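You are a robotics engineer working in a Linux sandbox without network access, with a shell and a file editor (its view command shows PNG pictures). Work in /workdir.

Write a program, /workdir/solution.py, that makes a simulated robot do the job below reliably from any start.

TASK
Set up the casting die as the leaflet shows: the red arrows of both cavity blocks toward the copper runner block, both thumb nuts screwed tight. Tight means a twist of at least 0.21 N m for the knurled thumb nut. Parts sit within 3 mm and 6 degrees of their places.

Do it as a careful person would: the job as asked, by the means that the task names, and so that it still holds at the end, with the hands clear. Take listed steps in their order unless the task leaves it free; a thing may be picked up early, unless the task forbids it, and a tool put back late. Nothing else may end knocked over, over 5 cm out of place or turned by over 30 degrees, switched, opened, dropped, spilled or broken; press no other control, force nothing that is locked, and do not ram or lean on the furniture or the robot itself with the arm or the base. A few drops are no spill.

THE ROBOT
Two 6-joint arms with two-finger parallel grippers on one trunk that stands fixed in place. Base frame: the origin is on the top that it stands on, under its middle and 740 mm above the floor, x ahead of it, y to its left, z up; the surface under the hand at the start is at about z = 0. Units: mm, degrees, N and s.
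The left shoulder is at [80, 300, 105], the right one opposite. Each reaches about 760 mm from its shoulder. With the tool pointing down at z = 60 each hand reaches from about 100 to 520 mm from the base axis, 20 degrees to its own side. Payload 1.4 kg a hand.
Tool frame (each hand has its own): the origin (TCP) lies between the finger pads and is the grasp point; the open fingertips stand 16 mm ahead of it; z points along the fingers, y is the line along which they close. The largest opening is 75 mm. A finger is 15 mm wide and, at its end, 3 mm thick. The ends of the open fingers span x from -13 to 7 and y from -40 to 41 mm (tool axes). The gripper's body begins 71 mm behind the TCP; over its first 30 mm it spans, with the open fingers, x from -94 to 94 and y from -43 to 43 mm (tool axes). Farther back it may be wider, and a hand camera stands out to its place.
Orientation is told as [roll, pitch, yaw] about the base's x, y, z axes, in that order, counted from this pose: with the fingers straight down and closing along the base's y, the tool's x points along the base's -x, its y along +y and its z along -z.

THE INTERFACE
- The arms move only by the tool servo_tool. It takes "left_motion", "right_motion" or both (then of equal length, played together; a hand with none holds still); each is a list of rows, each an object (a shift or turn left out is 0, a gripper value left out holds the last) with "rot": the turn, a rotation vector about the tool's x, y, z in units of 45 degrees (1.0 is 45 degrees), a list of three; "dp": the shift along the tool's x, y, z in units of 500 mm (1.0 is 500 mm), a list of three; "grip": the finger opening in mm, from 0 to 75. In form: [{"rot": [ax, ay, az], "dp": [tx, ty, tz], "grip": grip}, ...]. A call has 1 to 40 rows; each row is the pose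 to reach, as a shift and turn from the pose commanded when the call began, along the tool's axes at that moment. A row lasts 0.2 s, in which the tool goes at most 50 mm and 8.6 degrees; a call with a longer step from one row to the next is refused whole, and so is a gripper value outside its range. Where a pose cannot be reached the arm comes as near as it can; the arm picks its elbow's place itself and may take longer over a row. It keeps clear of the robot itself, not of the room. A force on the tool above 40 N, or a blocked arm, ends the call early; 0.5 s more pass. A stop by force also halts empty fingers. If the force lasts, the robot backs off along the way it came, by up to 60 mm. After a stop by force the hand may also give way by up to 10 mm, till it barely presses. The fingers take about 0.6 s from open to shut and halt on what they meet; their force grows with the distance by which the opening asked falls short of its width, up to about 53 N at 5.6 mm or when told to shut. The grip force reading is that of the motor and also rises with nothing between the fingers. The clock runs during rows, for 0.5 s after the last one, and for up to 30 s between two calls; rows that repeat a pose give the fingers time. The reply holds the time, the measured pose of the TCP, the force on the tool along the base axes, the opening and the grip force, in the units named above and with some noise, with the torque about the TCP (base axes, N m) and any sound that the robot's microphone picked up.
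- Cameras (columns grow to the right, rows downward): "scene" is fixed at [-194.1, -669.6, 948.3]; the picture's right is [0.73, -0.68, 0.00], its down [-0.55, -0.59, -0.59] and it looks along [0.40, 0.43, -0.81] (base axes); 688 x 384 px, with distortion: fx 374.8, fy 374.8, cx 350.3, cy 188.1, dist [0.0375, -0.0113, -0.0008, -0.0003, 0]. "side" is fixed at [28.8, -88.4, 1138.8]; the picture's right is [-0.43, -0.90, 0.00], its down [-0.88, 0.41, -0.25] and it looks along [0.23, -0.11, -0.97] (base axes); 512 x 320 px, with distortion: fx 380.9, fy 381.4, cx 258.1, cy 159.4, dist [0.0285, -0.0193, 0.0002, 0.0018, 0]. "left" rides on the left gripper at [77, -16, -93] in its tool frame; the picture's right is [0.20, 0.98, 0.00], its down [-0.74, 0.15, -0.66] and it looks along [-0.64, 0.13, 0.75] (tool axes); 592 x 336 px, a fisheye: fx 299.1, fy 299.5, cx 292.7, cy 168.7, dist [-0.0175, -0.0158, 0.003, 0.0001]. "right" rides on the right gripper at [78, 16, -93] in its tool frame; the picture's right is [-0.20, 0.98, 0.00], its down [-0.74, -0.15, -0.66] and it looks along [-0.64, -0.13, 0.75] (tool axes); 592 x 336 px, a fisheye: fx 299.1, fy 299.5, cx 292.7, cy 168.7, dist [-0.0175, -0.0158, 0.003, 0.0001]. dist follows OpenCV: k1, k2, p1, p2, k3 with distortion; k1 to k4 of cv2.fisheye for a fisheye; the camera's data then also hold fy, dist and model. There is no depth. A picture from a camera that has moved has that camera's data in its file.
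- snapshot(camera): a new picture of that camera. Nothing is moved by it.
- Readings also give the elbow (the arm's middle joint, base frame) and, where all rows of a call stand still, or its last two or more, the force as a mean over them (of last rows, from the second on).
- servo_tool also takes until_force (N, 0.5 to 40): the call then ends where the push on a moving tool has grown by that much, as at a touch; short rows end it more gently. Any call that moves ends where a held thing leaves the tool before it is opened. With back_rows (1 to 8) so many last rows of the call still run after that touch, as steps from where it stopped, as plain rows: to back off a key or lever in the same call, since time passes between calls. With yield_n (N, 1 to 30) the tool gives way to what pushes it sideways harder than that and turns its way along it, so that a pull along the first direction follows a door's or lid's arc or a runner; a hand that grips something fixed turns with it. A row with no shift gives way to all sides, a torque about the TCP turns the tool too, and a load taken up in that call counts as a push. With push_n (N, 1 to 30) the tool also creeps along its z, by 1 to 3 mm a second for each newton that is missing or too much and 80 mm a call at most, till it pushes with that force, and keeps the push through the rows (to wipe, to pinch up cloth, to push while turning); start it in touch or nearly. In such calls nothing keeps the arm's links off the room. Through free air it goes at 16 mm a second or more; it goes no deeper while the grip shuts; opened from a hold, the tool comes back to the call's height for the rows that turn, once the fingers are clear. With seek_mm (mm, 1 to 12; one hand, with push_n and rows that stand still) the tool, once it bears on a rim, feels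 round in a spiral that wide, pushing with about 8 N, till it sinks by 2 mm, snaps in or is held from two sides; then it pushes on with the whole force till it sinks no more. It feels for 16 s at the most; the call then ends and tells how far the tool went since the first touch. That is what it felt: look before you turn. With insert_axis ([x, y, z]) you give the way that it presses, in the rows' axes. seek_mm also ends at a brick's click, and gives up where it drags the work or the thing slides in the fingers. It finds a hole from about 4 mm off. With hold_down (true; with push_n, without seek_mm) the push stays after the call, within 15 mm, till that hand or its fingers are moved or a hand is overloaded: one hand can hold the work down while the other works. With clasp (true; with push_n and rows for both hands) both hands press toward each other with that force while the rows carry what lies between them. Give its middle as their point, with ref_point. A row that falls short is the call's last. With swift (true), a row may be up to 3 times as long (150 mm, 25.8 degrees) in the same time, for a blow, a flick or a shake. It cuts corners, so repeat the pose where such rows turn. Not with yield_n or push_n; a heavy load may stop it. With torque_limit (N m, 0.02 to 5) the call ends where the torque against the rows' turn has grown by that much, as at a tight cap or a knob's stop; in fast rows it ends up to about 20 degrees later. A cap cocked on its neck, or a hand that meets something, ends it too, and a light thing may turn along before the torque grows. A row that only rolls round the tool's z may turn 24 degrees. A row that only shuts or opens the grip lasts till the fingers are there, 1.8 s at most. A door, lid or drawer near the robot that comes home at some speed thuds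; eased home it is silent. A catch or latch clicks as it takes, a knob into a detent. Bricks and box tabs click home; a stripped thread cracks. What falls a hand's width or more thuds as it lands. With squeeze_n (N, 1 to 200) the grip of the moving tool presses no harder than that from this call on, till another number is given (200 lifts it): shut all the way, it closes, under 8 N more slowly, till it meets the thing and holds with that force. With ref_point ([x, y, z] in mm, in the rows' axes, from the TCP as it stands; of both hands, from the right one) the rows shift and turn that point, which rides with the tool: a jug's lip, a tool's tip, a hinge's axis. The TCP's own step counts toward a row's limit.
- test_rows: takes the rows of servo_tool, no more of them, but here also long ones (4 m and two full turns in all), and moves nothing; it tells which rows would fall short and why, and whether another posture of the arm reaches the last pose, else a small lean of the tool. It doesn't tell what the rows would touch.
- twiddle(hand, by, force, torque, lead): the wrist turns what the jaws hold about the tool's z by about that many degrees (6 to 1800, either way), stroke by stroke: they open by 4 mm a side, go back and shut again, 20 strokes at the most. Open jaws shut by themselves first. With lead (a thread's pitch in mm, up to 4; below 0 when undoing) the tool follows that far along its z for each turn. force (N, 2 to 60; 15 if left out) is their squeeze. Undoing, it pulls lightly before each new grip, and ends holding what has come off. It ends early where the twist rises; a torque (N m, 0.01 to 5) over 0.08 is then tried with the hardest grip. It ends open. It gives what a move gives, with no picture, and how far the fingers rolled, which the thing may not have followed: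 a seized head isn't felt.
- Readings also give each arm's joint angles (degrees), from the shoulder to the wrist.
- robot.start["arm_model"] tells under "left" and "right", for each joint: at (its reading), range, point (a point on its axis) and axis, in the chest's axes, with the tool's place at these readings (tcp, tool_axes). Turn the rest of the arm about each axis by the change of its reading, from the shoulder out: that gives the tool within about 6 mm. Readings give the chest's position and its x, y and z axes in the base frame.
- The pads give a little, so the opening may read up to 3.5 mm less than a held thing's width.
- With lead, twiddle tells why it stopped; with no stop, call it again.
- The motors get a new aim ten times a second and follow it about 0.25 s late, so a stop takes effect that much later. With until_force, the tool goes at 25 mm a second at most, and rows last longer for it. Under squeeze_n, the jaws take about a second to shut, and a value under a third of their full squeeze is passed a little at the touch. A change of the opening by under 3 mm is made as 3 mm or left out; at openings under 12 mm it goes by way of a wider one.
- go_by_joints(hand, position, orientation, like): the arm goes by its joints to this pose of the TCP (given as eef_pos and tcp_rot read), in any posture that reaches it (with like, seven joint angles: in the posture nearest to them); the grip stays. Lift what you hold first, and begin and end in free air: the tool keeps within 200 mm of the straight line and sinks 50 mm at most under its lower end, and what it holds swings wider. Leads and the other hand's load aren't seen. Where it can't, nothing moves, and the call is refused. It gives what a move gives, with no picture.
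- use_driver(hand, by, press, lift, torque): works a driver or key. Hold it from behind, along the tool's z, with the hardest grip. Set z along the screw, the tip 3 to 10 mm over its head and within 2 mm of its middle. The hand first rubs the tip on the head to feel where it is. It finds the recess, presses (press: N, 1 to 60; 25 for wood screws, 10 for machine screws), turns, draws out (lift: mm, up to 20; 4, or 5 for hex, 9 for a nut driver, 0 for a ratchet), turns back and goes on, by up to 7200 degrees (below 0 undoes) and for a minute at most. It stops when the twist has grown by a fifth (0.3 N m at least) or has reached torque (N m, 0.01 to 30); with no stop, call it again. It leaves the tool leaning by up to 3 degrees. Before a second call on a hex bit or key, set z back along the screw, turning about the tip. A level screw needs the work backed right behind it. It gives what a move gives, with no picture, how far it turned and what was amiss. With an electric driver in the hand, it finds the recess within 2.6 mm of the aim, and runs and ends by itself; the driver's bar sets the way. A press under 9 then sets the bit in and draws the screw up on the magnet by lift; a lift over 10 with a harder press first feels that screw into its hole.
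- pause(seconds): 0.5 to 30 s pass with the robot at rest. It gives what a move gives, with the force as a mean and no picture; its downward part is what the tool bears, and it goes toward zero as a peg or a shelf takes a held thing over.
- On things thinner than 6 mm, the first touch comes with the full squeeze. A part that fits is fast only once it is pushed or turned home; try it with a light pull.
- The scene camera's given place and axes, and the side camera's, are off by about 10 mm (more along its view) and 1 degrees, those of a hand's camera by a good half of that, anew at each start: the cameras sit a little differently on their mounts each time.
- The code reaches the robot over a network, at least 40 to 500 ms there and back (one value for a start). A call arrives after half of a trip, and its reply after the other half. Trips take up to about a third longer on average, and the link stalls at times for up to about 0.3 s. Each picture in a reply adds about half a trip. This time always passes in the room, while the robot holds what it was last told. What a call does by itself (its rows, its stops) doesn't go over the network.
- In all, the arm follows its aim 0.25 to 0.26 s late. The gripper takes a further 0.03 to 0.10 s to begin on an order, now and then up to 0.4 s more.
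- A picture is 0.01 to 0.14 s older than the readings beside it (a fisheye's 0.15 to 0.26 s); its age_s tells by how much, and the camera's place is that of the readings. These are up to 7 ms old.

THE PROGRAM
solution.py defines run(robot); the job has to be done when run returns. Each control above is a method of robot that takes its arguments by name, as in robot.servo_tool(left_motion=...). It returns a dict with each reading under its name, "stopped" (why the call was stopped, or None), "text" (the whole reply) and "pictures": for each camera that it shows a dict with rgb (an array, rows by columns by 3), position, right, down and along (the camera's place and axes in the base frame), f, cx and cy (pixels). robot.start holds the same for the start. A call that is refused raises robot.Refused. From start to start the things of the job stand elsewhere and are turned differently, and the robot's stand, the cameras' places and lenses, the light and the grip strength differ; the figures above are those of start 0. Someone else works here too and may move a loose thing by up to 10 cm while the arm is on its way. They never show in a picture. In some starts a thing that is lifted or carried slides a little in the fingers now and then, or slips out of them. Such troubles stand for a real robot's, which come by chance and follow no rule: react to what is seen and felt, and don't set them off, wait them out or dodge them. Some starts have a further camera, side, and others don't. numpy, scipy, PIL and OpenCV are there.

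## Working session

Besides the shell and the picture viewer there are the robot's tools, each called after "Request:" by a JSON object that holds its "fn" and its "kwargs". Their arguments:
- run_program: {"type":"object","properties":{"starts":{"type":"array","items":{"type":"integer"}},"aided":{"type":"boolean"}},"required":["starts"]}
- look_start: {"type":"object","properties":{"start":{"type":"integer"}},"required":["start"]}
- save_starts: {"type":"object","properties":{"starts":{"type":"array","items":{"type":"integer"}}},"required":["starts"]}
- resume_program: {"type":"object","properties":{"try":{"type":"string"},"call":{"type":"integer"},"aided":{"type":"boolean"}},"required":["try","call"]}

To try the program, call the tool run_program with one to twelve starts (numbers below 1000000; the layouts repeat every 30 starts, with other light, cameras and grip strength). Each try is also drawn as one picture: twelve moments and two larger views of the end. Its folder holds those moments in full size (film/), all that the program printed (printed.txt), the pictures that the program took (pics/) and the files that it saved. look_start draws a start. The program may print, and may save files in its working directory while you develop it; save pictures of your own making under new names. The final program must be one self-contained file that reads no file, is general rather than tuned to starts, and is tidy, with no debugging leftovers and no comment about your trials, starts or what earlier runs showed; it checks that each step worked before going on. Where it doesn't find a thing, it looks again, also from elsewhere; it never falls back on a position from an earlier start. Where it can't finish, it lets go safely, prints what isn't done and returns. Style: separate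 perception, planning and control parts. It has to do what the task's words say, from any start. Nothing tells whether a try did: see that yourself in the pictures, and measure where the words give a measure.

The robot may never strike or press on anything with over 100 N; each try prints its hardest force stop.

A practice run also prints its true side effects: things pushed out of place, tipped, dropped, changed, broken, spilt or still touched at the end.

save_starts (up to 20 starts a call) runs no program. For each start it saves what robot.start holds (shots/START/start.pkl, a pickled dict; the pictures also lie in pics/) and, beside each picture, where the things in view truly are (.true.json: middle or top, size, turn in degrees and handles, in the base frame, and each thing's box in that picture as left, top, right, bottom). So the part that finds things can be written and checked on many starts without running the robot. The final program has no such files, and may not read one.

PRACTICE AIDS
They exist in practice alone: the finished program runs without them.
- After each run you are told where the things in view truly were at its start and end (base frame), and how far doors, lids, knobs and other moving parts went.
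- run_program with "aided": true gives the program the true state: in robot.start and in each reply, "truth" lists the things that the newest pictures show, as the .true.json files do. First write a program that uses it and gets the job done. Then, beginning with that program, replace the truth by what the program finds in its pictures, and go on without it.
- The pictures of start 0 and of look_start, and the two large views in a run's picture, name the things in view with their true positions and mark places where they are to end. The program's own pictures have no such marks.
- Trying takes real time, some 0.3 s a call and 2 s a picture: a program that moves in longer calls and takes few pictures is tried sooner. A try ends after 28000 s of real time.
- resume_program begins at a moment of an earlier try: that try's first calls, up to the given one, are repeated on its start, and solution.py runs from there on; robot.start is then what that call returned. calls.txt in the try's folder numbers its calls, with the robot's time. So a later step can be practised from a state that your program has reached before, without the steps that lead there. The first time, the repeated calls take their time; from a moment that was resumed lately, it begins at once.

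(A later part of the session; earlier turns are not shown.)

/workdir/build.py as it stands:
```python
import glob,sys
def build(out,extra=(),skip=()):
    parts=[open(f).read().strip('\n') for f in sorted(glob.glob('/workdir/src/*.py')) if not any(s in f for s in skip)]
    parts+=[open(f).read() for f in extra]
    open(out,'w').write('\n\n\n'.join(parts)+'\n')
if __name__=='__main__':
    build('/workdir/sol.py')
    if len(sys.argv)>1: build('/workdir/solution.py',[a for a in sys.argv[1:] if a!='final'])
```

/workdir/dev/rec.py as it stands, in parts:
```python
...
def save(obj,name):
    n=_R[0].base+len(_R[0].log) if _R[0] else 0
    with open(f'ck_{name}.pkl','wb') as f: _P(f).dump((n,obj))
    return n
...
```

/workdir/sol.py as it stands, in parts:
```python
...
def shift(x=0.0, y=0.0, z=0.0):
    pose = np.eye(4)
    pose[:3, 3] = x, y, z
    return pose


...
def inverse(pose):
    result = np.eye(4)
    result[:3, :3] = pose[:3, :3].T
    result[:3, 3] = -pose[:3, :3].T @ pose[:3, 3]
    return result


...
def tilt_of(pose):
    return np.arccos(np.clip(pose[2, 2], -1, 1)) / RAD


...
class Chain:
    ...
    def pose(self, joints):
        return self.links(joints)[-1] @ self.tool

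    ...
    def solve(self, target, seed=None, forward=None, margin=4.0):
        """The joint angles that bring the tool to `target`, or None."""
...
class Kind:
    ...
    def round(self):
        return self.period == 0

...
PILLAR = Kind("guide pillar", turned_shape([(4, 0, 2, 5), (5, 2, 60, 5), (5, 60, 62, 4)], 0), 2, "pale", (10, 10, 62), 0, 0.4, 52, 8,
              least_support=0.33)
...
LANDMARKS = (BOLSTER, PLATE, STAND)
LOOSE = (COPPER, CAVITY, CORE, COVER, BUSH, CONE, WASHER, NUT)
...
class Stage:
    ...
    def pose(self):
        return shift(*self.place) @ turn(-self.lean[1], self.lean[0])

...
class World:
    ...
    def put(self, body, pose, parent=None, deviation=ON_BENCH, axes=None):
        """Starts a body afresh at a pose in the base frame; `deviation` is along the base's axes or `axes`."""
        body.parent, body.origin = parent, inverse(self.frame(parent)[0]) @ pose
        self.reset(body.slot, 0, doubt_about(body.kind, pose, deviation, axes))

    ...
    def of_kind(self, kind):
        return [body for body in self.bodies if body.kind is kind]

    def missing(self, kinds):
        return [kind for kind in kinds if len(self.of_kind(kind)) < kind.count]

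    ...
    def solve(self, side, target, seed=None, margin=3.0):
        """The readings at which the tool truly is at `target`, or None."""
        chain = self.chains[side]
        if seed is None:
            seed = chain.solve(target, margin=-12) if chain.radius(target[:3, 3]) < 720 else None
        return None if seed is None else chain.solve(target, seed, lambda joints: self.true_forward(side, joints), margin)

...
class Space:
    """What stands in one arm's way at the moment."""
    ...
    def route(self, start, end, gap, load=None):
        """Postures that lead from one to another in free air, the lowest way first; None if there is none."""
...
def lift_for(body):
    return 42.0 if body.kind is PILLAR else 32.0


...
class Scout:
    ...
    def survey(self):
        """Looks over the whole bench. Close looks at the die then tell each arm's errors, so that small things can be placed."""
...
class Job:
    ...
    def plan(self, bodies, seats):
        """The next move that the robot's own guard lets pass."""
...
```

```bash
cd /workdir && cat src/66_screwing.py src/68_scout.py src/70_job.py
```

```text
# ======================================================================================
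# Control: screwing a nut down
# ======================================================================================

THREAD_PITCH = 1.25
ROLL_STEP = 7.0
LIGHT_SQUEEZE, HARD_SQUEEZE = 11, 46
TIGHT, SURELY_TIGHT = 0.21, 0.32    # N m


class Screwing:
    """Turns a nut that is on its stud, stroke by stroke.

    The pads slip round the nut at about 0.01 N m for each newton of squeeze, so they act as a clutch.
    """

    def __init__(self, hand, seat):
        self.hand, self.arm, self.world, self.seat, self.nut = hand, hand.arm, hand.world, seat, seat.body
        self.twist = 0.0

    @property
    def frame(self):
        return self.world.pose(self.nut.parent) @ self.seat.pose

    @property
    def height(self):
        return (inverse(self.frame) @ self.world.pose(self.nut))[2, 3]

    def tool_for(self, yaw, lift=0.0):
        return self.frame @ shift(z=self.height + lift - 2) @ grasp_of(NUT, yaw, 0)

    def sweep(self):
        """The yaws and postures of the longest clockwise stroke round the nut."""
        side, space = self.hand.side, Space(self.world, self.hand.bench, self.hand.side, self.nut)
        ahead = self.arm.chain.bearing(self.frame[:3, 3]) - yaw_of(self.frame)
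        runs = [[]]
        for yaw in ahead + np.arange(128, -129, -ROLL_STEP):
            joints = self.world.solve(side, self.tool_for(yaw), runs[-1][-1][1] if runs[-1] else None, margin=5)
            if joints is not None and space.room(joints, NUT.size[0] + 14)[0] > 3:
                runs[-1].append((yaw, joints))
            else:
                runs.append([])
        longest = max(runs, key=len)
        if len(longest) < 5:
            raise Trouble(f"the {side} hand has no room to turn the nut")
        return [yaw for yaw, _ in longest], [joints for _, joints in longest]

    @property
    def at_nut(self):
        return length((self.world.pose(self.hand.side) - self.tool_for(0))[:3, 3]) < 12

    def look(self):
        self.world.shake(self.nut, np.array([0, 0, 1.0, 0, 0, 0]))
        self.hand.look(self.nut)

    def reach(self):
        """Brings the open fingers round the nut."""
        yaws, _ = self.sweep()
        yaw = yaws[len(yaws) // 2]
        self.hand.fly(self.hand.posture_for(self.tool_for(yaw, 36), near=False), NUT.size[0] + 14)
        self.look()
        self.hand.settle(self.tool_for(yaw, 22))
        self.look()
        self.hand.settle(self.tool_for(yaw))

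    def leave(self):
        if self.at_nut:
            self.hand.ease(shift(z=36) @ self.world.pose(self.hand.side), stride=4, fading=2)

    def wind_back(self):
        """Turns the open hand to the start of a stroke; returns the stroke's postures."""
        _, postures = self.sweep()
        nearest = np.abs(np.array(postures) - self.arm.goal).max(axis=1).argmin()
        self.hand.check(self.arm.travel(postures[nearest::-1], stride=6.1 * ROLL_STEP))
        self.hand.settle()
        self.look()
        return postures

    def turn(self, postures):
        """Turns through these postures; returns the twist that is felt at the end, or None if the pads let go."""
        finished = self.arm.travel(postures[1:], push=DOWN, stride=6.1 * ROLL_STEP)
        self.hand.sync()
        if not finished:
            return None
        lag = self.arm.goal - self.arm.joints + self.arm.give(self.arm.goal, DOWN)
        by_lag = STIFFNESS * lag @ (postures[-1] - postures[-2]) / ROLL_STEP
        return (by_lag + self.arm.torque[2] - JOINT_FRICTION_TORQUE) / 2

    def let_go(self):
        self.hand.check(self.arm.grip(NUT.size[0] + 11))

    def stroke(self):
        """One light stroke; returns how far that takes a free nut down."""
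        postures = self.wind_back()
        self.hand.check(self.arm.grip(0, LIGHT_SQUEEZE))
        self.turn(postures)
        self.let_go()
        return (len(postures) - 1) * ROLL_STEP / 360 * THREAD_PITCH

    def run_down(self):
        """Runs the nut down to just above its washer."""
        spare = self.height + 6
        while self.height > 2.1:
            spare -= self.stroke()
            if spare < 0:
                raise Trouble("the nut doesn't run down")

    def snug(self):
        self.look()
        left = self.height + 0.6
        while left > 0:
            left -= self.stroke()

    def tighten(self):
        """Turns with a hard grip till a firm twist is felt twice."""
        felt = []
        for squeeze in (HARD_SQUEEZE,) * 3 + (FULL_SQUEEZE,) * 3:
            postures = self.wind_back()
            self.hand.check(self.arm.grip(0, squeeze))
            for first in range(0, len(postures) - 3, 3):
                twist = self.turn(postures[first:first + 4])
                if twist is None:
                    break
                felt.append(twist)
                self.twist = sorted([0.0] + felt[-4:])[-2]
                if self.twist > SURELY_TIGHT:
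                    break
            self.let_go()
            if self.twist > SURELY_TIGHT:
                return
        if self.twist < TIGHT:
            raise Trouble("the nut doesn't get tight")
# ======================================================================================
# Control: looking round
# ======================================================================================

# Poses to look from, the inner ones first: bearing (outward), radius, height, roll (outward), pitch.
VIEWS = [(-10, 220, 150, 0, 0), (-30, 330, 190, 0, -15), (-30, 200, 145, -60, 0), (-70, 200, 145, -40, 0),
         (0, 200, 145, -110, 0), (0, 200, 145, -60, 0), (0, 200, 145, 110, 0), (15, 200, 145, 60, 0),
         (35, 330, 190, 0, -15), (60, 290, 145, -110, 0), (90, 290, 145, -110, 0), (60, 330, 190, 0, -15),
         (75, 200, 145, 60, 0)]
MORE_VIEWS = [(bearing, radius, 135, roll, pitch) for bearing in (-55, -20, 15, 50, 85)
              for radius, roll, pitch in ((240, 30, 0), (420, -20, -20))]
PARKINGS = [(bearing, 170, 150, 0, 0) for bearing in (45, 30, 15, 0)]


class Scout:
    """Moves the hands' cameras about to find things, and keeps the idle arm out of the way."""

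    def __init__(self, hands, world, eyes, bench):
        self.hands, self.world, self.eyes, self.bench = hands, world, eyes, bench
        self.parked = {side: self.posture(side, PARKINGS[-1]) for side in SIDES}

    def posture(self, side, view):
        bearing, radius, height, roll, pitch = view
        chain, outward = self.world.chains[side], 1 if side == "left" else -1
        return chain.solve(chain.polar(bearing * outward, radius, height, roll * outward, pitch))

    def park(self, side):
        if np.abs(self.hands[side].arm.goal - self.parked[side]).max() > 1:
            self.hands[side].fly(self.parked[side])

    def hand(self, side):
        """A hand to work with, once the other one is parked."""
        self.park(opposite(side))
        return self.hands[side]

    def survey(self):
        """Looks over the whole bench. Close looks at the die then tell each arm's errors, so that small things can be placed."""
        pictures = self.sweep()
        self.eyes.take_landmarks(pictures, LANDMARKS)
        self.chart(pictures)
        places = [self.world.pose(body)[:3, 3] for kind in LANDMARKS for body in self.world.of_kind(kind)]
        close = [picture for side in SIDES for place in places[:1] for picture in self.look_round(place, side)]
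        self.eyes.take_landmarks(close, LANDMARKS)
        self.world.loosen(4)
        self.read(close + pictures)
        self.follow(close + pictures)
        self.chart(close + pictures)
        self.search(LANDMARKS + LOOSE + (PILLAR,))

    def sweep(self):
        """Pictures from all round with both hands, keeping to where the bench has been seen to reach."""
        pictures = []
        for side, hand in self.hands.items():
            hand.arm.jump(self.parked[side])
            hand.sync()
        for side, hand in self.hands.items():
            for view in VIEWS:
                joints = self.posture(side, view)
                if Space(self.world, self.bench, side).room_along([hand.arm.goal, joints, joints], OPEN, None, 15) > 15:
                    hand.check(hand.arm.travel([joints]))
                    pictures.append(hand.picture())
                    self.bench.take(pictures[-1], self.world)
            self.park(side)
        return pictures

    def chart(self, pictures):
        """Maps the bench afresh and chooses where the arms wait."""
        self.bench.forget()
        for picture in pictures:
            self.eyes.enter(picture)
            self.bench.take(picture, self.world)
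        self.bench.find_clutter(self.world)
        self.sync()
        for side in SIDES:
            space = Space(self.world, self.bench, side)
            self.parked[side] = max((self.posture(side, view) for view in PARKINGS), key=lambda joints: space.room(joints, OPEN)[0])

    def sync(self):
        for hand in self.hands.values():
            hand.sync()

    def follow(self, pictures):
        for picture in pictures:
            self.eyes.enter(picture)
            picture.shown = self.eyes.follow(picture, self.world.bodies)
        self.sync()

    def read(self, pictures):
        """Finds in these pictures what is missing."""
        self.follow(pictures)
        self.eyes.take_landmarks(pictures, self.world.missing(LANDMARKS))
        self.eyes.take_loose(pictures, self.world.missing(LOOSE))
        self.eyes.take_pillars(pictures)
        self.sync()

    def visit(self, side, postures):
        """The pictures from those of these postures that can be reached."""
        pictures, hand = [], self.hand(side)
        for joints in postures:
            space = Space(self.world, self.bench, side)
            if joints is not None and min(space.room(joints, OPEN)) > 15 and not hand.arm.hampering(joints, OPEN) \
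                    and space.route(hand.arm.goal, joints, OPEN):
                hand.fly(joints, OPEN)
                pictures.append(hand.picture())
        return pictures

    def look_round(self, point, side=None):
        """Pictures of a place from three sides."""
        side = side or min(SIDES, key=lambda side: abs(self.world.chains[side].radius(point) - 280))
        chain, postures = self.world.chains[side], []
        space = Space(self.world, self.bench, side, parked=self.parked)
        for roll in (-75, 0, 75):
            options = (chain.solve(chain.polar(chain.bearing(point), max(chain.radius(point) - back, 190), height, roll * share, pitch))
                       for back, height, share, pitch in itertools.product((0, 70, 150), (115, 150), (1, 0.4), (0, -20)))
            postures.append(next((joints for joints in options if joints is not None and min(space.room(joints, OPEN)) > 15), None))
        return self.visit(side, postures)

    def search(self, kinds, near=None):
        """Looks for the missing things of these kinds: round a place, at the plate, and then all over the bench."""
        places = [] if near is None else [near]
        places += [self.world.pose(plate)[:3, 3] for plate in self.world.of_kind(PLATE) if not plate.fitted]
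        for place in places:
            if self.world.missing(kinds):
                self.read(self.look_round(place))
        for views in (MORE_VIEWS, VIEWS):
            for side in sorted(SIDES, key=lambda side: self.world.chains[side].radius(places[0]) if places else 0):
                if self.world.missing(kinds):
                    self.read(self.visit(side, [self.posture(side, view) for view in views]))
# ======================================================================================
# The job
# ======================================================================================

MOST_TROUBLES = 7


class Job:
    def __init__(self, robot):
        arms = {side: Arm(robot, side) for side in SIDES}
        first = robot.start["pictures"]
        mounts = {side: inverse(arm.reading) @ camera_pose(first[side]) for side, arm in arms.items()}
        self.world = World({side: arm.chain for side, arm in arms.items()}, mounts)
        eyes, bench = Eyes(self.world), Bench()
        self.hands = {side: Hand(arm, self.world, eyes, bench) for side, arm in arms.items()}
        self.scout = Scout(self.hands, self.world, eyes, bench)
        self.planner = Planner(self.world, bench, self.scout.parked)
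        self.steps = leaflet()
        self.nuts = {}
        for side, arm in arms.items():
            eyes.find_fingers(Picture(first[side], side, (arm.joints, np.zeros(6)), arm.gap))

    def do(self):
        self.scout.survey()
        self.work()

    def work(self):
        for seats in self.steps:
            self.persist(self.fill, seats)
        first, second = self.steps[-1]
        for seat, action in ((second, Screwing.snug), (first, Screwing.snug), (first, Screwing.tighten),
                             (second, Screwing.tighten), (first, Screwing.tighten)):
            self.persist(self.screw, seat, action)

    def persist(self, action, *arguments):
        """Does a step; after a trouble it puts things in order and goes on."""
        trouble = None
        for _ in range(MOST_TROUBLES):
            try:
                if trouble:
                    self.recover(trouble)
                return action(*arguments)
            except Stuck:
                raise
            except Trouble as caught:
                print(f"Trouble: {caught}")
                trouble = caught
        raise trouble

    def recover(self, trouble):
        if trouble.lost in self.world.bodies:
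            self.world.lose(trouble.lost)
        self.free_hands()
        if trouble.lost:
            self.scout.search([trouble.lost.kind], trouble.lost.origin[:3, 3])

    def free_hands(self):
        """Draws the hands up out of the work and sets down what they hold."""
        for side, hand in self.hands.items():
            hand.back_off()
            if hand.load:
                self.scout.hand(side).put_down(self.planner.set_down(hand.load, side))

    def loose(self, kind):
        """The bodies of a kind that are not fitted yet; they are looked for if there are none."""
        if all(body.fitted for body in self.world.of_kind(kind)):
            self.scout.search([kind])
        bodies = [body for body in self.world.of_kind(kind) if not body.fitted]
        if not bodies:
            raise Stuck(f"no {kind.name} is found")
        return bodies

    def fill(self, seats):
        """Fills the seats of one step of the leaflet."""
        self.loose(BOLSTER)
        for _ in range(8):
            free = [seat for seat in seats if not seat.body]
            if not free:
                return
            move = self.plan(self.loose(free[0].kind), free)
            try:
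                self.carry_out(move, seats)
            except Trouble as trouble:
                for joints in move.postures if not trouble.lost else ():
                    self.planner.note(move.side, joints, 2.0)
                raise
        raise Trouble(f"the {seats[0].kind.name} doesn't get to its place")

    def plan(self, bodies, seats):
        """The next move that the robot's own guard lets pass."""
        for _ in range(60):
            move, hampered = self.planner.next_move(bodies, seats), False
            for joints in move.postures:
                if not self.planner.noted(move.side, joints):
                    cost = self.scout.hand(move.side).arm.hampering(joints, move.opening)
                    self.planner.note(move.side, joints, cost)
                    hampered |= cost > 0
            if not hampered:
                return move
        raise Trouble(f"the arms can't get at the {bodies[0].kind.name}")

    def carry_out(self, move, seats):
        hand = self.scout.hand(move.side)
        hand.take(move)
        for seat in seats:
            if seat.body is move.body:
                seat.body, move.body.fitted = None, False
        if not move.seat:
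            return hand.put_down(move)
        fitting = Fitting(hand, move)
        fitting.insert()
        if move.body.kind is NUT:
            fitting.let_go()
            self.nuts[move.seat] = Screwing(hand, move.seat)
            self.persist(self.screw, move.seat, Screwing.run_down)
        elif not fitting.leave():
            self.confirm(move.seat)

    def confirm(self, seat):
        """Looks at a seat from other sides; a part that isn't seen there counts as lost."""
        body = seat.body
        pictures = self.scout.look_round(self.world.pose(body)[:3, 3])
        self.scout.follow(pictures)
        verdicts = [picture.shown[body] for picture in pictures if body in picture.shown]
        if verdicts and not any(verdicts):
            seat.body = None
            raise Trouble(f"the {body.kind.name} isn't in its seat", body)

    def screw(self, seat, action):
        screwing = self.nuts[seat]
        if not screwing.at_nut:
            for other in self.nuts.values():
                other.leave()
            self.scout.hand(screwing.hand.side)
            screwing.reach()
        action(screwing)

    def undone(self):
        left = [f"{seat.kind.name} not in place" for seats in self.steps for seat in seats if not seat.body]
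        tight = sum(screwing.twist >= TIGHT for screwing in self.nuts.values())
        return left + ["thumb nut not tight"] * (NUT.count - tight)

    def withdraw(self):
        self.free_hands()
        for side in SIDES:
            self.scout.park(side)


def run(robot):
    job = Job(robot)
    for action in (job.do, job.withdraw):
        try:
            action()
        except Trouble as trouble:
            print(f"Stopped: {trouble}")
    print("Not done: " + ", ".join(job.undone()) if job.undone() else "The die is set up.")
```

```bash
cd /workdir && cat dev/dbg.py dev/rec.py dev/noscrew.py dev/replay.py dev/survey.py t20.py t39.py; cat ed.py res.sh
```

```text
def _wrap(cls,name,after):
    f=getattr(cls,name)
    def g(s,*a,**k):
        r=f(s,*a,**k);after(s,r,*a,**k);return r
    setattr(cls,name,g)
def _n(): return _R[0].base+len(_R[0].log)
def _fl(x): return '['+' '.join(f'{v:.1f}' for v in x)+']'
_cur=[None]
def _look(s,r,*b):
    if b: draw(s,str(_n()),b)
    L(' ',_n(),'look',sum(r.values()),'/',len(r),' '.join(_ms.get(k,'-') for k in b),'MISS' if b and not r.get(b[0]) else '',_fl(_cur[0].offset()) if _cur[0] else '',f'gap {s.arm.gap} w {s.arm.weight:.1f}')
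_ms={}
def _m(s,r,p,b): _ms[b]=f'{r.support:.2f}/{r.seen:.2f}' if r else '-'
_wrap(Eyes,'match',_m)
_hl=Hand.look
def _pre(s,*b):
    f=io.BytesIO();_P(f).dump((0,(s.world,s.side,s.arm.posture,s.arm.gap,b)));open(f'ck_look{_n()+1}.pkl','wb').write(_zl.compress(f.getvalue(),1))
    return _hl(s,*b)
import io
Hand.look=_pre
_wrap(Hand,'look',_look)
def _ease(s,r,*a,**k):
    if _cur[0] and 'push' in k: L('   ',_n(),'stage',_fl(_cur[0].offset()),_fl(s.arm.force))
_wrap(Hand,'ease',_ease)
def _init(s,r,*a): _cur[0]=s
_wrap(Fitting,'__init__',_init)
_take=Hand.take
def _t(s,m):
    _cur[0]=None;L(_n(),'TAKE',m.body.kind.name,m.side,'pitch',round(180-tilt_of(m.grasp)),'cost',round(m.cost,1),round(m.strain,1),'seat' if m.seat else 'relay',_fl(s.world.pose(m.body)[:3,3]));_take(s,m)
Hand.take=_t
_wrap(Fitting,'attempt',lambda s,r,st:L('  attempt',r,_fl(st[0].lean)))
def L(*a):
    with open('trace.txt','a') as f: print(*a,file=f)
_job=[None]
def _hook(cls,name):
    f=getattr(cls,name)
    def g(s,*a,**k):
        _job[0]=s;save(s,str(_n()));return f(s,*a,**k)
    setattr(cls,name,g)
_hook(Job,'loose')
_rc=Job.recover
def _recover(s,t):
    _cur[0]=None;L(_n(),'TROUBLE',t);print('  at',_n());save((s,t),'t'+str(_n()));return _rc(s,t)
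Job.recover=_recover
_wrap(Screwing,'turn',lambda s,r,p:L('   ',_n(),'turn',len(p),r and round(r,2),'h',round(s.height,1),s.arm.torque[2],s.arm.squeeze))
_wrap(Screwing,'__init__',lambda *a:_cur.__setitem__(0,None))
_wrap(Screwing,'tighten',lambda s,r:L(_n(),'TIGHT',round(s.twist,2)))
_wrap(Arm,'hampering',lambda s,r,j,g:r and L(' ',_n(),'hamper',s.side,r,_fl(j)))
_call=Arm.call
def _c(s,*a,**k):
    _call(s,*a,**k)
    if s.reply['stopped']: L(' ',_n(),'STOPPED',s.reply['stopped'])
    m=re.search(r'out of reach.*?\((.*?)\)',s.reply['text'])
    if m: L(' ',_n(),'SHORT',m[1][:90])
    for l in s.reply['text'].split('\n'):
        if re.search('sound|heard|thud|click',l): L(' ',_n(),'SOUND',l[:90])
Arm.call=_c
import pickle as _pk, time as _tm, traceback as _tb, zlib as _zl, io as _io
np.set_printoptions(precision=2,suppress=True,linewidth=200)
class _Rec:
    def __init__(s,robot):
        s._r=robot;s.start=robot.start;s.Refused=robot.Refused;s.log=[];s.base=0
    def __getattr__(s,name):
        f=getattr(s._r,name)
        def g(**kw):
            try: o=f(**kw)
            except s.Refused as e:
                s.log.append((name,kw,str(e)));raise
            c=dict(o);c['pictures']={k:{a:(b if a!='rgb' else cv2.imencode('.png',b)[1]) for a,b in p.items()} for k,p in o.get('pictures',{}).items()}
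            s.log.append((name,kw,c));return o
        return g
_R=[None]
class _P(_pk.Pickler):
    def persistent_id(s,o):
        if isinstance(o,_Rec): return ('robot',0)
        if isinstance(o,Picture): return ('none',0)
        if isinstance(o,Kind): return ('g',[k for k,v in globals().items() if v is o and k.isupper()][0])
        if isinstance(o,type) and globals().get(o.__name__) is o and o.__module__==Kind.__module__: return ('g',o.__name__)
class _U(_pk.Unpickler):
    def persistent_load(s,p): return _R[0] if p[0]=='robot' else None if p[0]=='none' else globals()[p[1]]
def save(obj,name):
    n=_R[0].base+len(_R[0].log) if _R[0] else 0
    with open(f'ck_{name}.pkl','wb') as f: _P(f).dump((n,obj))
    return n
def restore(path):
    d=open(path,'rb').read();n,obj=_U(_io.BytesIO(d if d[0]==128 else _zl.decompress(d))).load()
    if _R[0]: _R[0].base=n
    return obj
def draw(hand,name,bodies,scale=2):
    p=hand.last;im=cv2.resize(p.rgb[...,::-1].astype(np.uint8),None,fx=scale,fy=scale,interpolation=cv2.INTER_CUBIC)
    for b in bodies:
        v=hand.world.view(hand.side,b)[0]
        if v[2,3]<10: continue
        for u in Edges(p,b.kind.shape,v,hand.eyes.blockers(p,v,b.kind,b)).pixels: cv2.circle(im,tuple(np.round(((u+.5)*scale-.5)*16).astype(int).tolist()),14,(0,255,0),-1,cv2.LINE_AA,4)
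    cv2.imwrite(f'my_{name}.png',im)
_run=globals().get('run')
def run(robot):
    r=_R[0]=_Rec(robot);t=_tm.process_time()
    try: _run(r)
    except Exception: _tb.print_exc()
    finally:
        _pk.dump((robot.start,r.log),open('log.pkl','wb'));print('cpu',round(_tm.process_time()-t),'calls',r.base+len(r.log))
Screwing.run_down=Screwing.snug=Screwing.tighten=lambda s:None
def _screw(s,seat,action):
    if action is Screwing.run_down and s.nuts[seat].at_nut: L('  sweep',len(s.nuts[seat].sweep()[0]));s.nuts[seat].leave()
Job.screw=_screw
import sys,os,glob,pickle,cv2,numpy as np
sys.path.insert(0,'/workdir')
from tools_montage import montage
G={'__name__':'solx'}
import types;M=types.ModuleType('solx');sys.modules['solx']=M;G=M.__dict__
exec(compile(open('/workdir/sol.py').read()+'\n'+open('/workdir/dev/rec.py').read(),'sol','exec'),G)
from solx import *
class End(BaseException): pass
class Fake:
    class Refused(Exception): pass
    def __init__(s,run):
        s.dir=glob.glob(f'/workdir/runs/{run}*')[0];s.start,s.log=pickle.load(open(s.dir+'/log.pkl','rb'));s.i=0;s.stop=10**9
        s.first=int(open(s.dir+'/printed.txt').read().split('calls ')[-1].split()[0])-len(s.log)
    def __getattr__(s,name):
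        def g(**kw):
            if name=='test_rows' and (s.i>=len(s.log) or s.log[s.i][0]!=name): return {'text':'every row is in reach'}
            while name!='test_rows' and s.i<len(s.log) and s.log[s.i][0]=='test_rows': s.i+=1
            if s.i>=min(s.stop-s.first,len(s.log)): raise End()
            n,k,o=s.log[s.i];s.i+=1;assert n==name,(s.i,n,name)
            o=dict(o);o['pictures']={k:{**p,'rgb':cv2.imdecode(p['rgb'],1)} for k,p in o['pictures'].items()};return o
        return g
def at(run,ck):
    r=Fake(run);G['_R'][0]=r;job=G['restore'](f'{r.dir}/ck_{ck}.pkl');r.i=r.base-r.first;return r,job
def shots(run):
    """(world state before the look, picture, bodies) saved by dbg"""
    d=glob.glob(f'/workdir/runs/{run}*')[0];return sorted(glob.glob(d+'/ck_look*.pkl'),key=lambda f:int(f.split('look')[-1][:-4]))
def shot(run,n):
    r=Fake(run);G['_R'][0]=r;W,side,posture,gap,bodies=G['restore'](f'{r.dir}/ck_look{n}.pkl')
    p=r.log[n-1-r.first][2]['pictures'][side];p=Picture({**p,'rgb':cv2.imdecode(p['rgb'],1)},side,posture,gap);E=Eyes(W);E.enter(p)
    return W,E,p,bodies
def show(p,items,scale=4,crop=True,pad=25):
    im=cv2.resize(p.rgb[...,::-1].astype(np.uint8),None,fx=scale,fy=scale,interpolation=cv2.INTER_CUBIC);U=[]
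    for shape,view,col,*bl in items:
        px=Edges(p,shape,view,bl[0] if bl else ()).pixels;U.append(px)
        for u in px: cv2.circle(im,tuple(np.round(((u+.5)*scale-.5)*16).astype(int).tolist()),16,col,-1,cv2.LINE_AA,4)
    if crop and len(U[0]):
        lo=((U[0].min(0)-pad).clip(0)*scale).astype(int);hi=((U[0].max(0)+pad)*scale).astype(int);im=im[lo[1]:hi[1],lo[0]:hi[0]]
    return im
def rectify(p,view,z,xr,yr,s=10):
    g=np.stack(np.meshgrid(np.arange(-xr,xr,1/s)+.5/s,np.arange(yr,-yr,-1/s)-.5/s,[z]),-1)[:,:,0]
    im=p.sample(p.rgb,p.project(apply(view,g)),cv2.INTER_CUBIC).clip(0,255).astype(np.uint8)[...,::-1].copy()
    for x in range(-xr//5*5,xr,5):
        for y in range(-yr//5*5,yr,5): cv2.circle(im,(int((x+xr)*s),int((yr-y)*s)),1+(x%10==0 and y%10==0)+(x==0 or y==0),(0,255,0),-1)
    return im
VIEWS=[(0, 200, 145, 110, 0),(15, 200, 145, 60, 0),(75, 200, 145, 60, 0),(60, 330, 190, 0, -15),(90, 290, 145, -110, 0),(60, 290, 145, -110, 0),(35, 330, 190, 0, -15),(0, 200, 145, -60, 0),(0, 200, 145, -110, 0),(-70,200,145,-40,0),(-30, 200, 145, -60, 0), (-30, 330, 190, 0, -15),(-10,220,150,0,0)]
def run(robot):
    arms=[Arm(robot,s) for s in('left','right')]
    for a in arms: a.jump(a.chain.solve(a.chain.polar(0,270,150)))
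    for a in arms:
        for b,r,z,roll,pitch in VIEWS:
            q=a.chain.solve(a.chain.polar(b*a.outward,r,z,roll*a.outward,pitch))
            a.play(a.steps(a.aim,q)+[q]);robot.snapshot(camera=a.side)
            if np.abs(a.joints-q).max()>1.6 or a.reply['stopped']: print(a.side,b,r,a.joints-q,a.reply['stopped'])
        q=a.chain.solve(a.chain.polar(40*a.outward,200,150));a.play(a.steps(a.aim,q))
from t15 import *
def fake(s):
    st=pickle.load(open(f'shots/{s}/start.pkl','rb'));arms,W=setup(st)
    T={}
    for f in sorted(glob.glob(f'shots/{s}/pics/*true.json')):
        for t in json.load(open(f))['things']: T[(t['name'],tuple(t['centre']))]=t
    for t in T.values():
        k=NAME[t['name']];pose=shift(*t['centre'])@turn(z=t['yaw'])@turn(y=t['tilt'] if t['tilt']>10 else 0)@shift(*-k.middle)
        if k is BOLSTER: pose[2,3]=0
        if k is STAND: pose[2,3]=0
        W.add(k,pose)
    if not W.of_kind(BOLSTER): W.add(BOLSTER,flat(*pickle.load(open('v/bol.pkl','rb'))[s],-90))
    if not W.of_kind(STAND) and len(W.of_kind(PILLAR))==2:
        a,b=sorted((W.pose(x)[:3,3] for x in W.of_kind(PILLAR)),key=lambda p:p[0]);d=(b-a)/length(b-a)
        W.add(STAND,flat(*(a+85*d)[:2],np.arctan2(d[1],d[0])/RAD))
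    bo=W.pose(W.of_kind(BOLSTER)[0])[:3,3]
    B=Bench();d=B.cells-bo;B.wood=(abs(d[...,1])<700)&(d[...,0]<435)&(d[...,0]>-395);B.other=~B.wood
    leaf=(abs(d[...,1])<200)&(d[...,0]>225);B.wood&=~leaf;B.other|=leaf;B.top=B.wood;B.find_clutter(W);B.ahead=bo[0]+435;B.left=bo[1]+700;B.right=bo[1]-700
    parked={}
    for a in arms.values(): W.set_posture(a.side,a.chain.solve(a.chain.polar(0,170,150)),np.zeros(6))
    for s_,a in arms.items():
        ps=[a.chain.solve(a.chain.polar(v[0]*(1 if s_=='left' else -1),170,150)) for v in PARKINGS];sp=Space(W,B,s_)
        parked[s_]=max(ps,key=lambda j:sp.room(j,OPEN)[0])
    for s_ in SIDES: W.set_posture(s_,parked[s_],np.zeros(6))
    return arms,W,B,parked
if __name__=='__main__':
  for s in map(int,sys.argv[1:]):
    arms,W,B,parked=fake(s);P=Planner(W,B,parked);out=[];t=time.time()
    for seats in leaflet():
        for i in range(7):
            free=[x for x in seats if not x.body];bodies=[b for b in W.of_kind(seats[0].kind) if not b.fitted]
            if not free or not bodies: break
            t1=time.time()
            try: m=P.next_move(bodies,free)
            except Trouble: out.append('FAIL '+seats[0].kind.name);break
            t1=time.time()-t1
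            sp=Space(W,B,m.side,m.body,parked);pose=W.pose(m.body)
            q0=W.solve(m.side,shift(z=lift_for(m.body))@pose@m.grasp)
            q1=W.solve(m.side,(m.goal@shift(*m.seat.lane[0]) if m.seat else shift(z=lift_for(m.body))@m.goal)@m.spin@m.grasp)
            r=sp.route(q0,q1,m.width,(m.body.kind.shape,inverse(m.grasp))) if q0 is not None and q1 is not None else None
            r0=Space(W,B,m.side,None,parked).route(parked[m.side],q0,m.opening) if q0 is not None else None
            pitch=180-tilt_of(m.grasp)
            if r is None or r0 is None or not m.seat or pitch>25 or m.cost>13 or m.body.fitted: out.append(f"{m.body.kind.name.split()[-1][:3] if 'block' not in m.body.kind.name else m.body.kind.name[:3]}:{m.side[0]}p{pitch:.0f}c{m.cost:.0f}s{m.strain:.0f}"+('' if m.seat else 'R')+('T' if m.body.fitted else '')+('NOROUTE' if r is None else '')+('NOGO' if r0 is None else '')+(f'({t1:.0f}s)' if t1>6 else ''))
            W.put(m.body,m.goal)
            for x in seats:
                if x.body is m.body: x.body=None
            if m.seat: m.seat.body=m.body;m.body.fitted=True
        else: out.append('LOOP')
    print(s,W.pose(W.of_kind(BOLSTER)[0])[:2,3],round(time.time()-t),' '.join(out),flush=True)
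from dev.replay import *
import json
NAME={'copper runner block':COPPER,'cavity block':CAVITY,'slot core':CORE,'cover block':COVER,'thick washer':WASHER,'guide pillar':PILLAR,'clamp plate':PLATE,'sprue bush':BUSH,'pouring cone':CONE,'knurled thumb nut':NUT,'pin stand':STAND}
def truth(start):
    T={}
    for f in glob.glob(f'/workdir/shots/{start%30}/pics/*.true.json'):
        for t in json.load(open(f))['things']: T[(t['name'],tuple(t['centre']))]=t
    return list(T.values())
def report(W,start,errs=True):
    T=truth(start)
    for side in SIDES if errs else ():
        for k in ('offset','base','mount'): s=W.errors[side][k];print(side,k,W.mean[s],np.sqrt(np.diag(W.covariance))[s])
    for b in W.bodies:
        m=apply(W.pose(b),b.kind.middle);c=[t['centre'] for t in T if NAME.get(t['name']) is b.kind or b.kind.name in t['name']]
        d=min((m-x for x in c),key=length,default=None)
        print(' ',b.kind.name,m,round(yaw_of(W.pose(b))),round(tilt_of(W.pose(b))),'F' if b.fitted else d)
    print('missing',[k.name for k in W.missing(LANDMARKS+LOOSE+(PILLAR,))])
if __name__=='__main__':
    run=sys.argv[1]
    for ck in sys.argv[2:]:
        r,job=at(run,ck);job=job[0] if isinstance(job,tuple) else job;report(job.world,int(run.split('start')[1]))
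import os;os.chdir('/workdir')
import glob
def F(k): return glob.glob(f'src/{k}*')[0] if not os.path.exists(k) else k
def sub(f,a,b):
    f=F(f);s=open(f).read();assert a in s,(f,a);open(f,'w').write(s.replace(a,b))
def between(f,a,b,new):
    f=F(f);s=open(f).read();i=s.index(a);j=s.index(b,i+1) if b else len(s);open(f,'w').write(s[:i]+new+s[j:])
#!/bin/bash
# res.sh run ck [devfile]
echo "CK='$(ls -d /workdir/runs/$1*)/ck_$2.pkl'" > /workdir/dev/ck.py
cd /workdir && python3 build.py dev/ck.py ${3:-dev/x4r.py} dev/rec.py dev/dbg.py
```

```bash
cd /workdir && cat > dev/x8.py <<'E'
import time
def run(robot):
    job=Job(robot);job.scout.survey();save(job,'s');W=job.world
    print('survey calls',len(robot.log),'missing',[k.name for k in W.missing(LANDMARKS+LOOSE+(PILLAR,))]);out=[]
    for seats in job.steps:
        for i in range(7):
            free=[x for x in seats if not x.body];bodies=[b for b in W.of_kind(seats[0].kind) if not b.fitted]
            if not free or not bodies: break
            t1=time.process_time()
            try: m=job.plan(bodies,free)
            except Trouble: out.append('FAIL '+seats[0].kind.name+str([W.pose(b)[:2,3].round() for b in bodies]));break
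            t1=time.process_time()-t1
            sp=Space(W,job.planner.bench,m.side,m.body,job.scout.parked);pose=W.pose(m.body)
            q0=W.solve(m.side,shift(z=lift_for(m.body))@pose@m.grasp)
            q1=W.solve(m.side,(m.goal@shift(*m.seat.lane[0]) if m.seat else shift(z=lift_for(m.body))@m.goal)@m.spin@m.grasp)
            r=sp.route(q0,q1,m.width,(m.body.kind.shape,inverse(m.grasp))) if q0 is not None and q1 is not None else None
            r0=Space(W,job.planner.bench,m.side,None,job.scout.parked).route(job.scout.parked[m.side],q0,m.opening) if q0 is not None else None
            pitch=180-tilt_of(m.grasp)
            if r is None or r0 is None or not m.seat or pitch>25 or m.cost>13 or m.body.fitted: out.append(f"{m.body.kind.name.split()[-1][:3] if 'block' not in m.body.kind.name else m.body.kind.name[:3]}:{m.side[0]}p{pitch:.0f}c{m.cost:.0f}s{m.strain:.0f}"+('' if m.seat else 'R')+('T' if m.body.fitted else '')+('NOROUTE' if r is None else '')+('NOGO' if r0 is None else '')+(f'({t1:.0f}s)' if t1>6 else ''))
            W.put(m.body,m.goal)
            for x in seats:
                if x.body is m.body: x.body=None
            if m.seat: m.seat.body=m.body;m.body.fitted=True
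        else: out.append('LOOP')
    print(' '.join(out))
E
python3 build.py dev/x8.py dev/rec.py && python3 -c "import solution"
```

```text
(no output)
```

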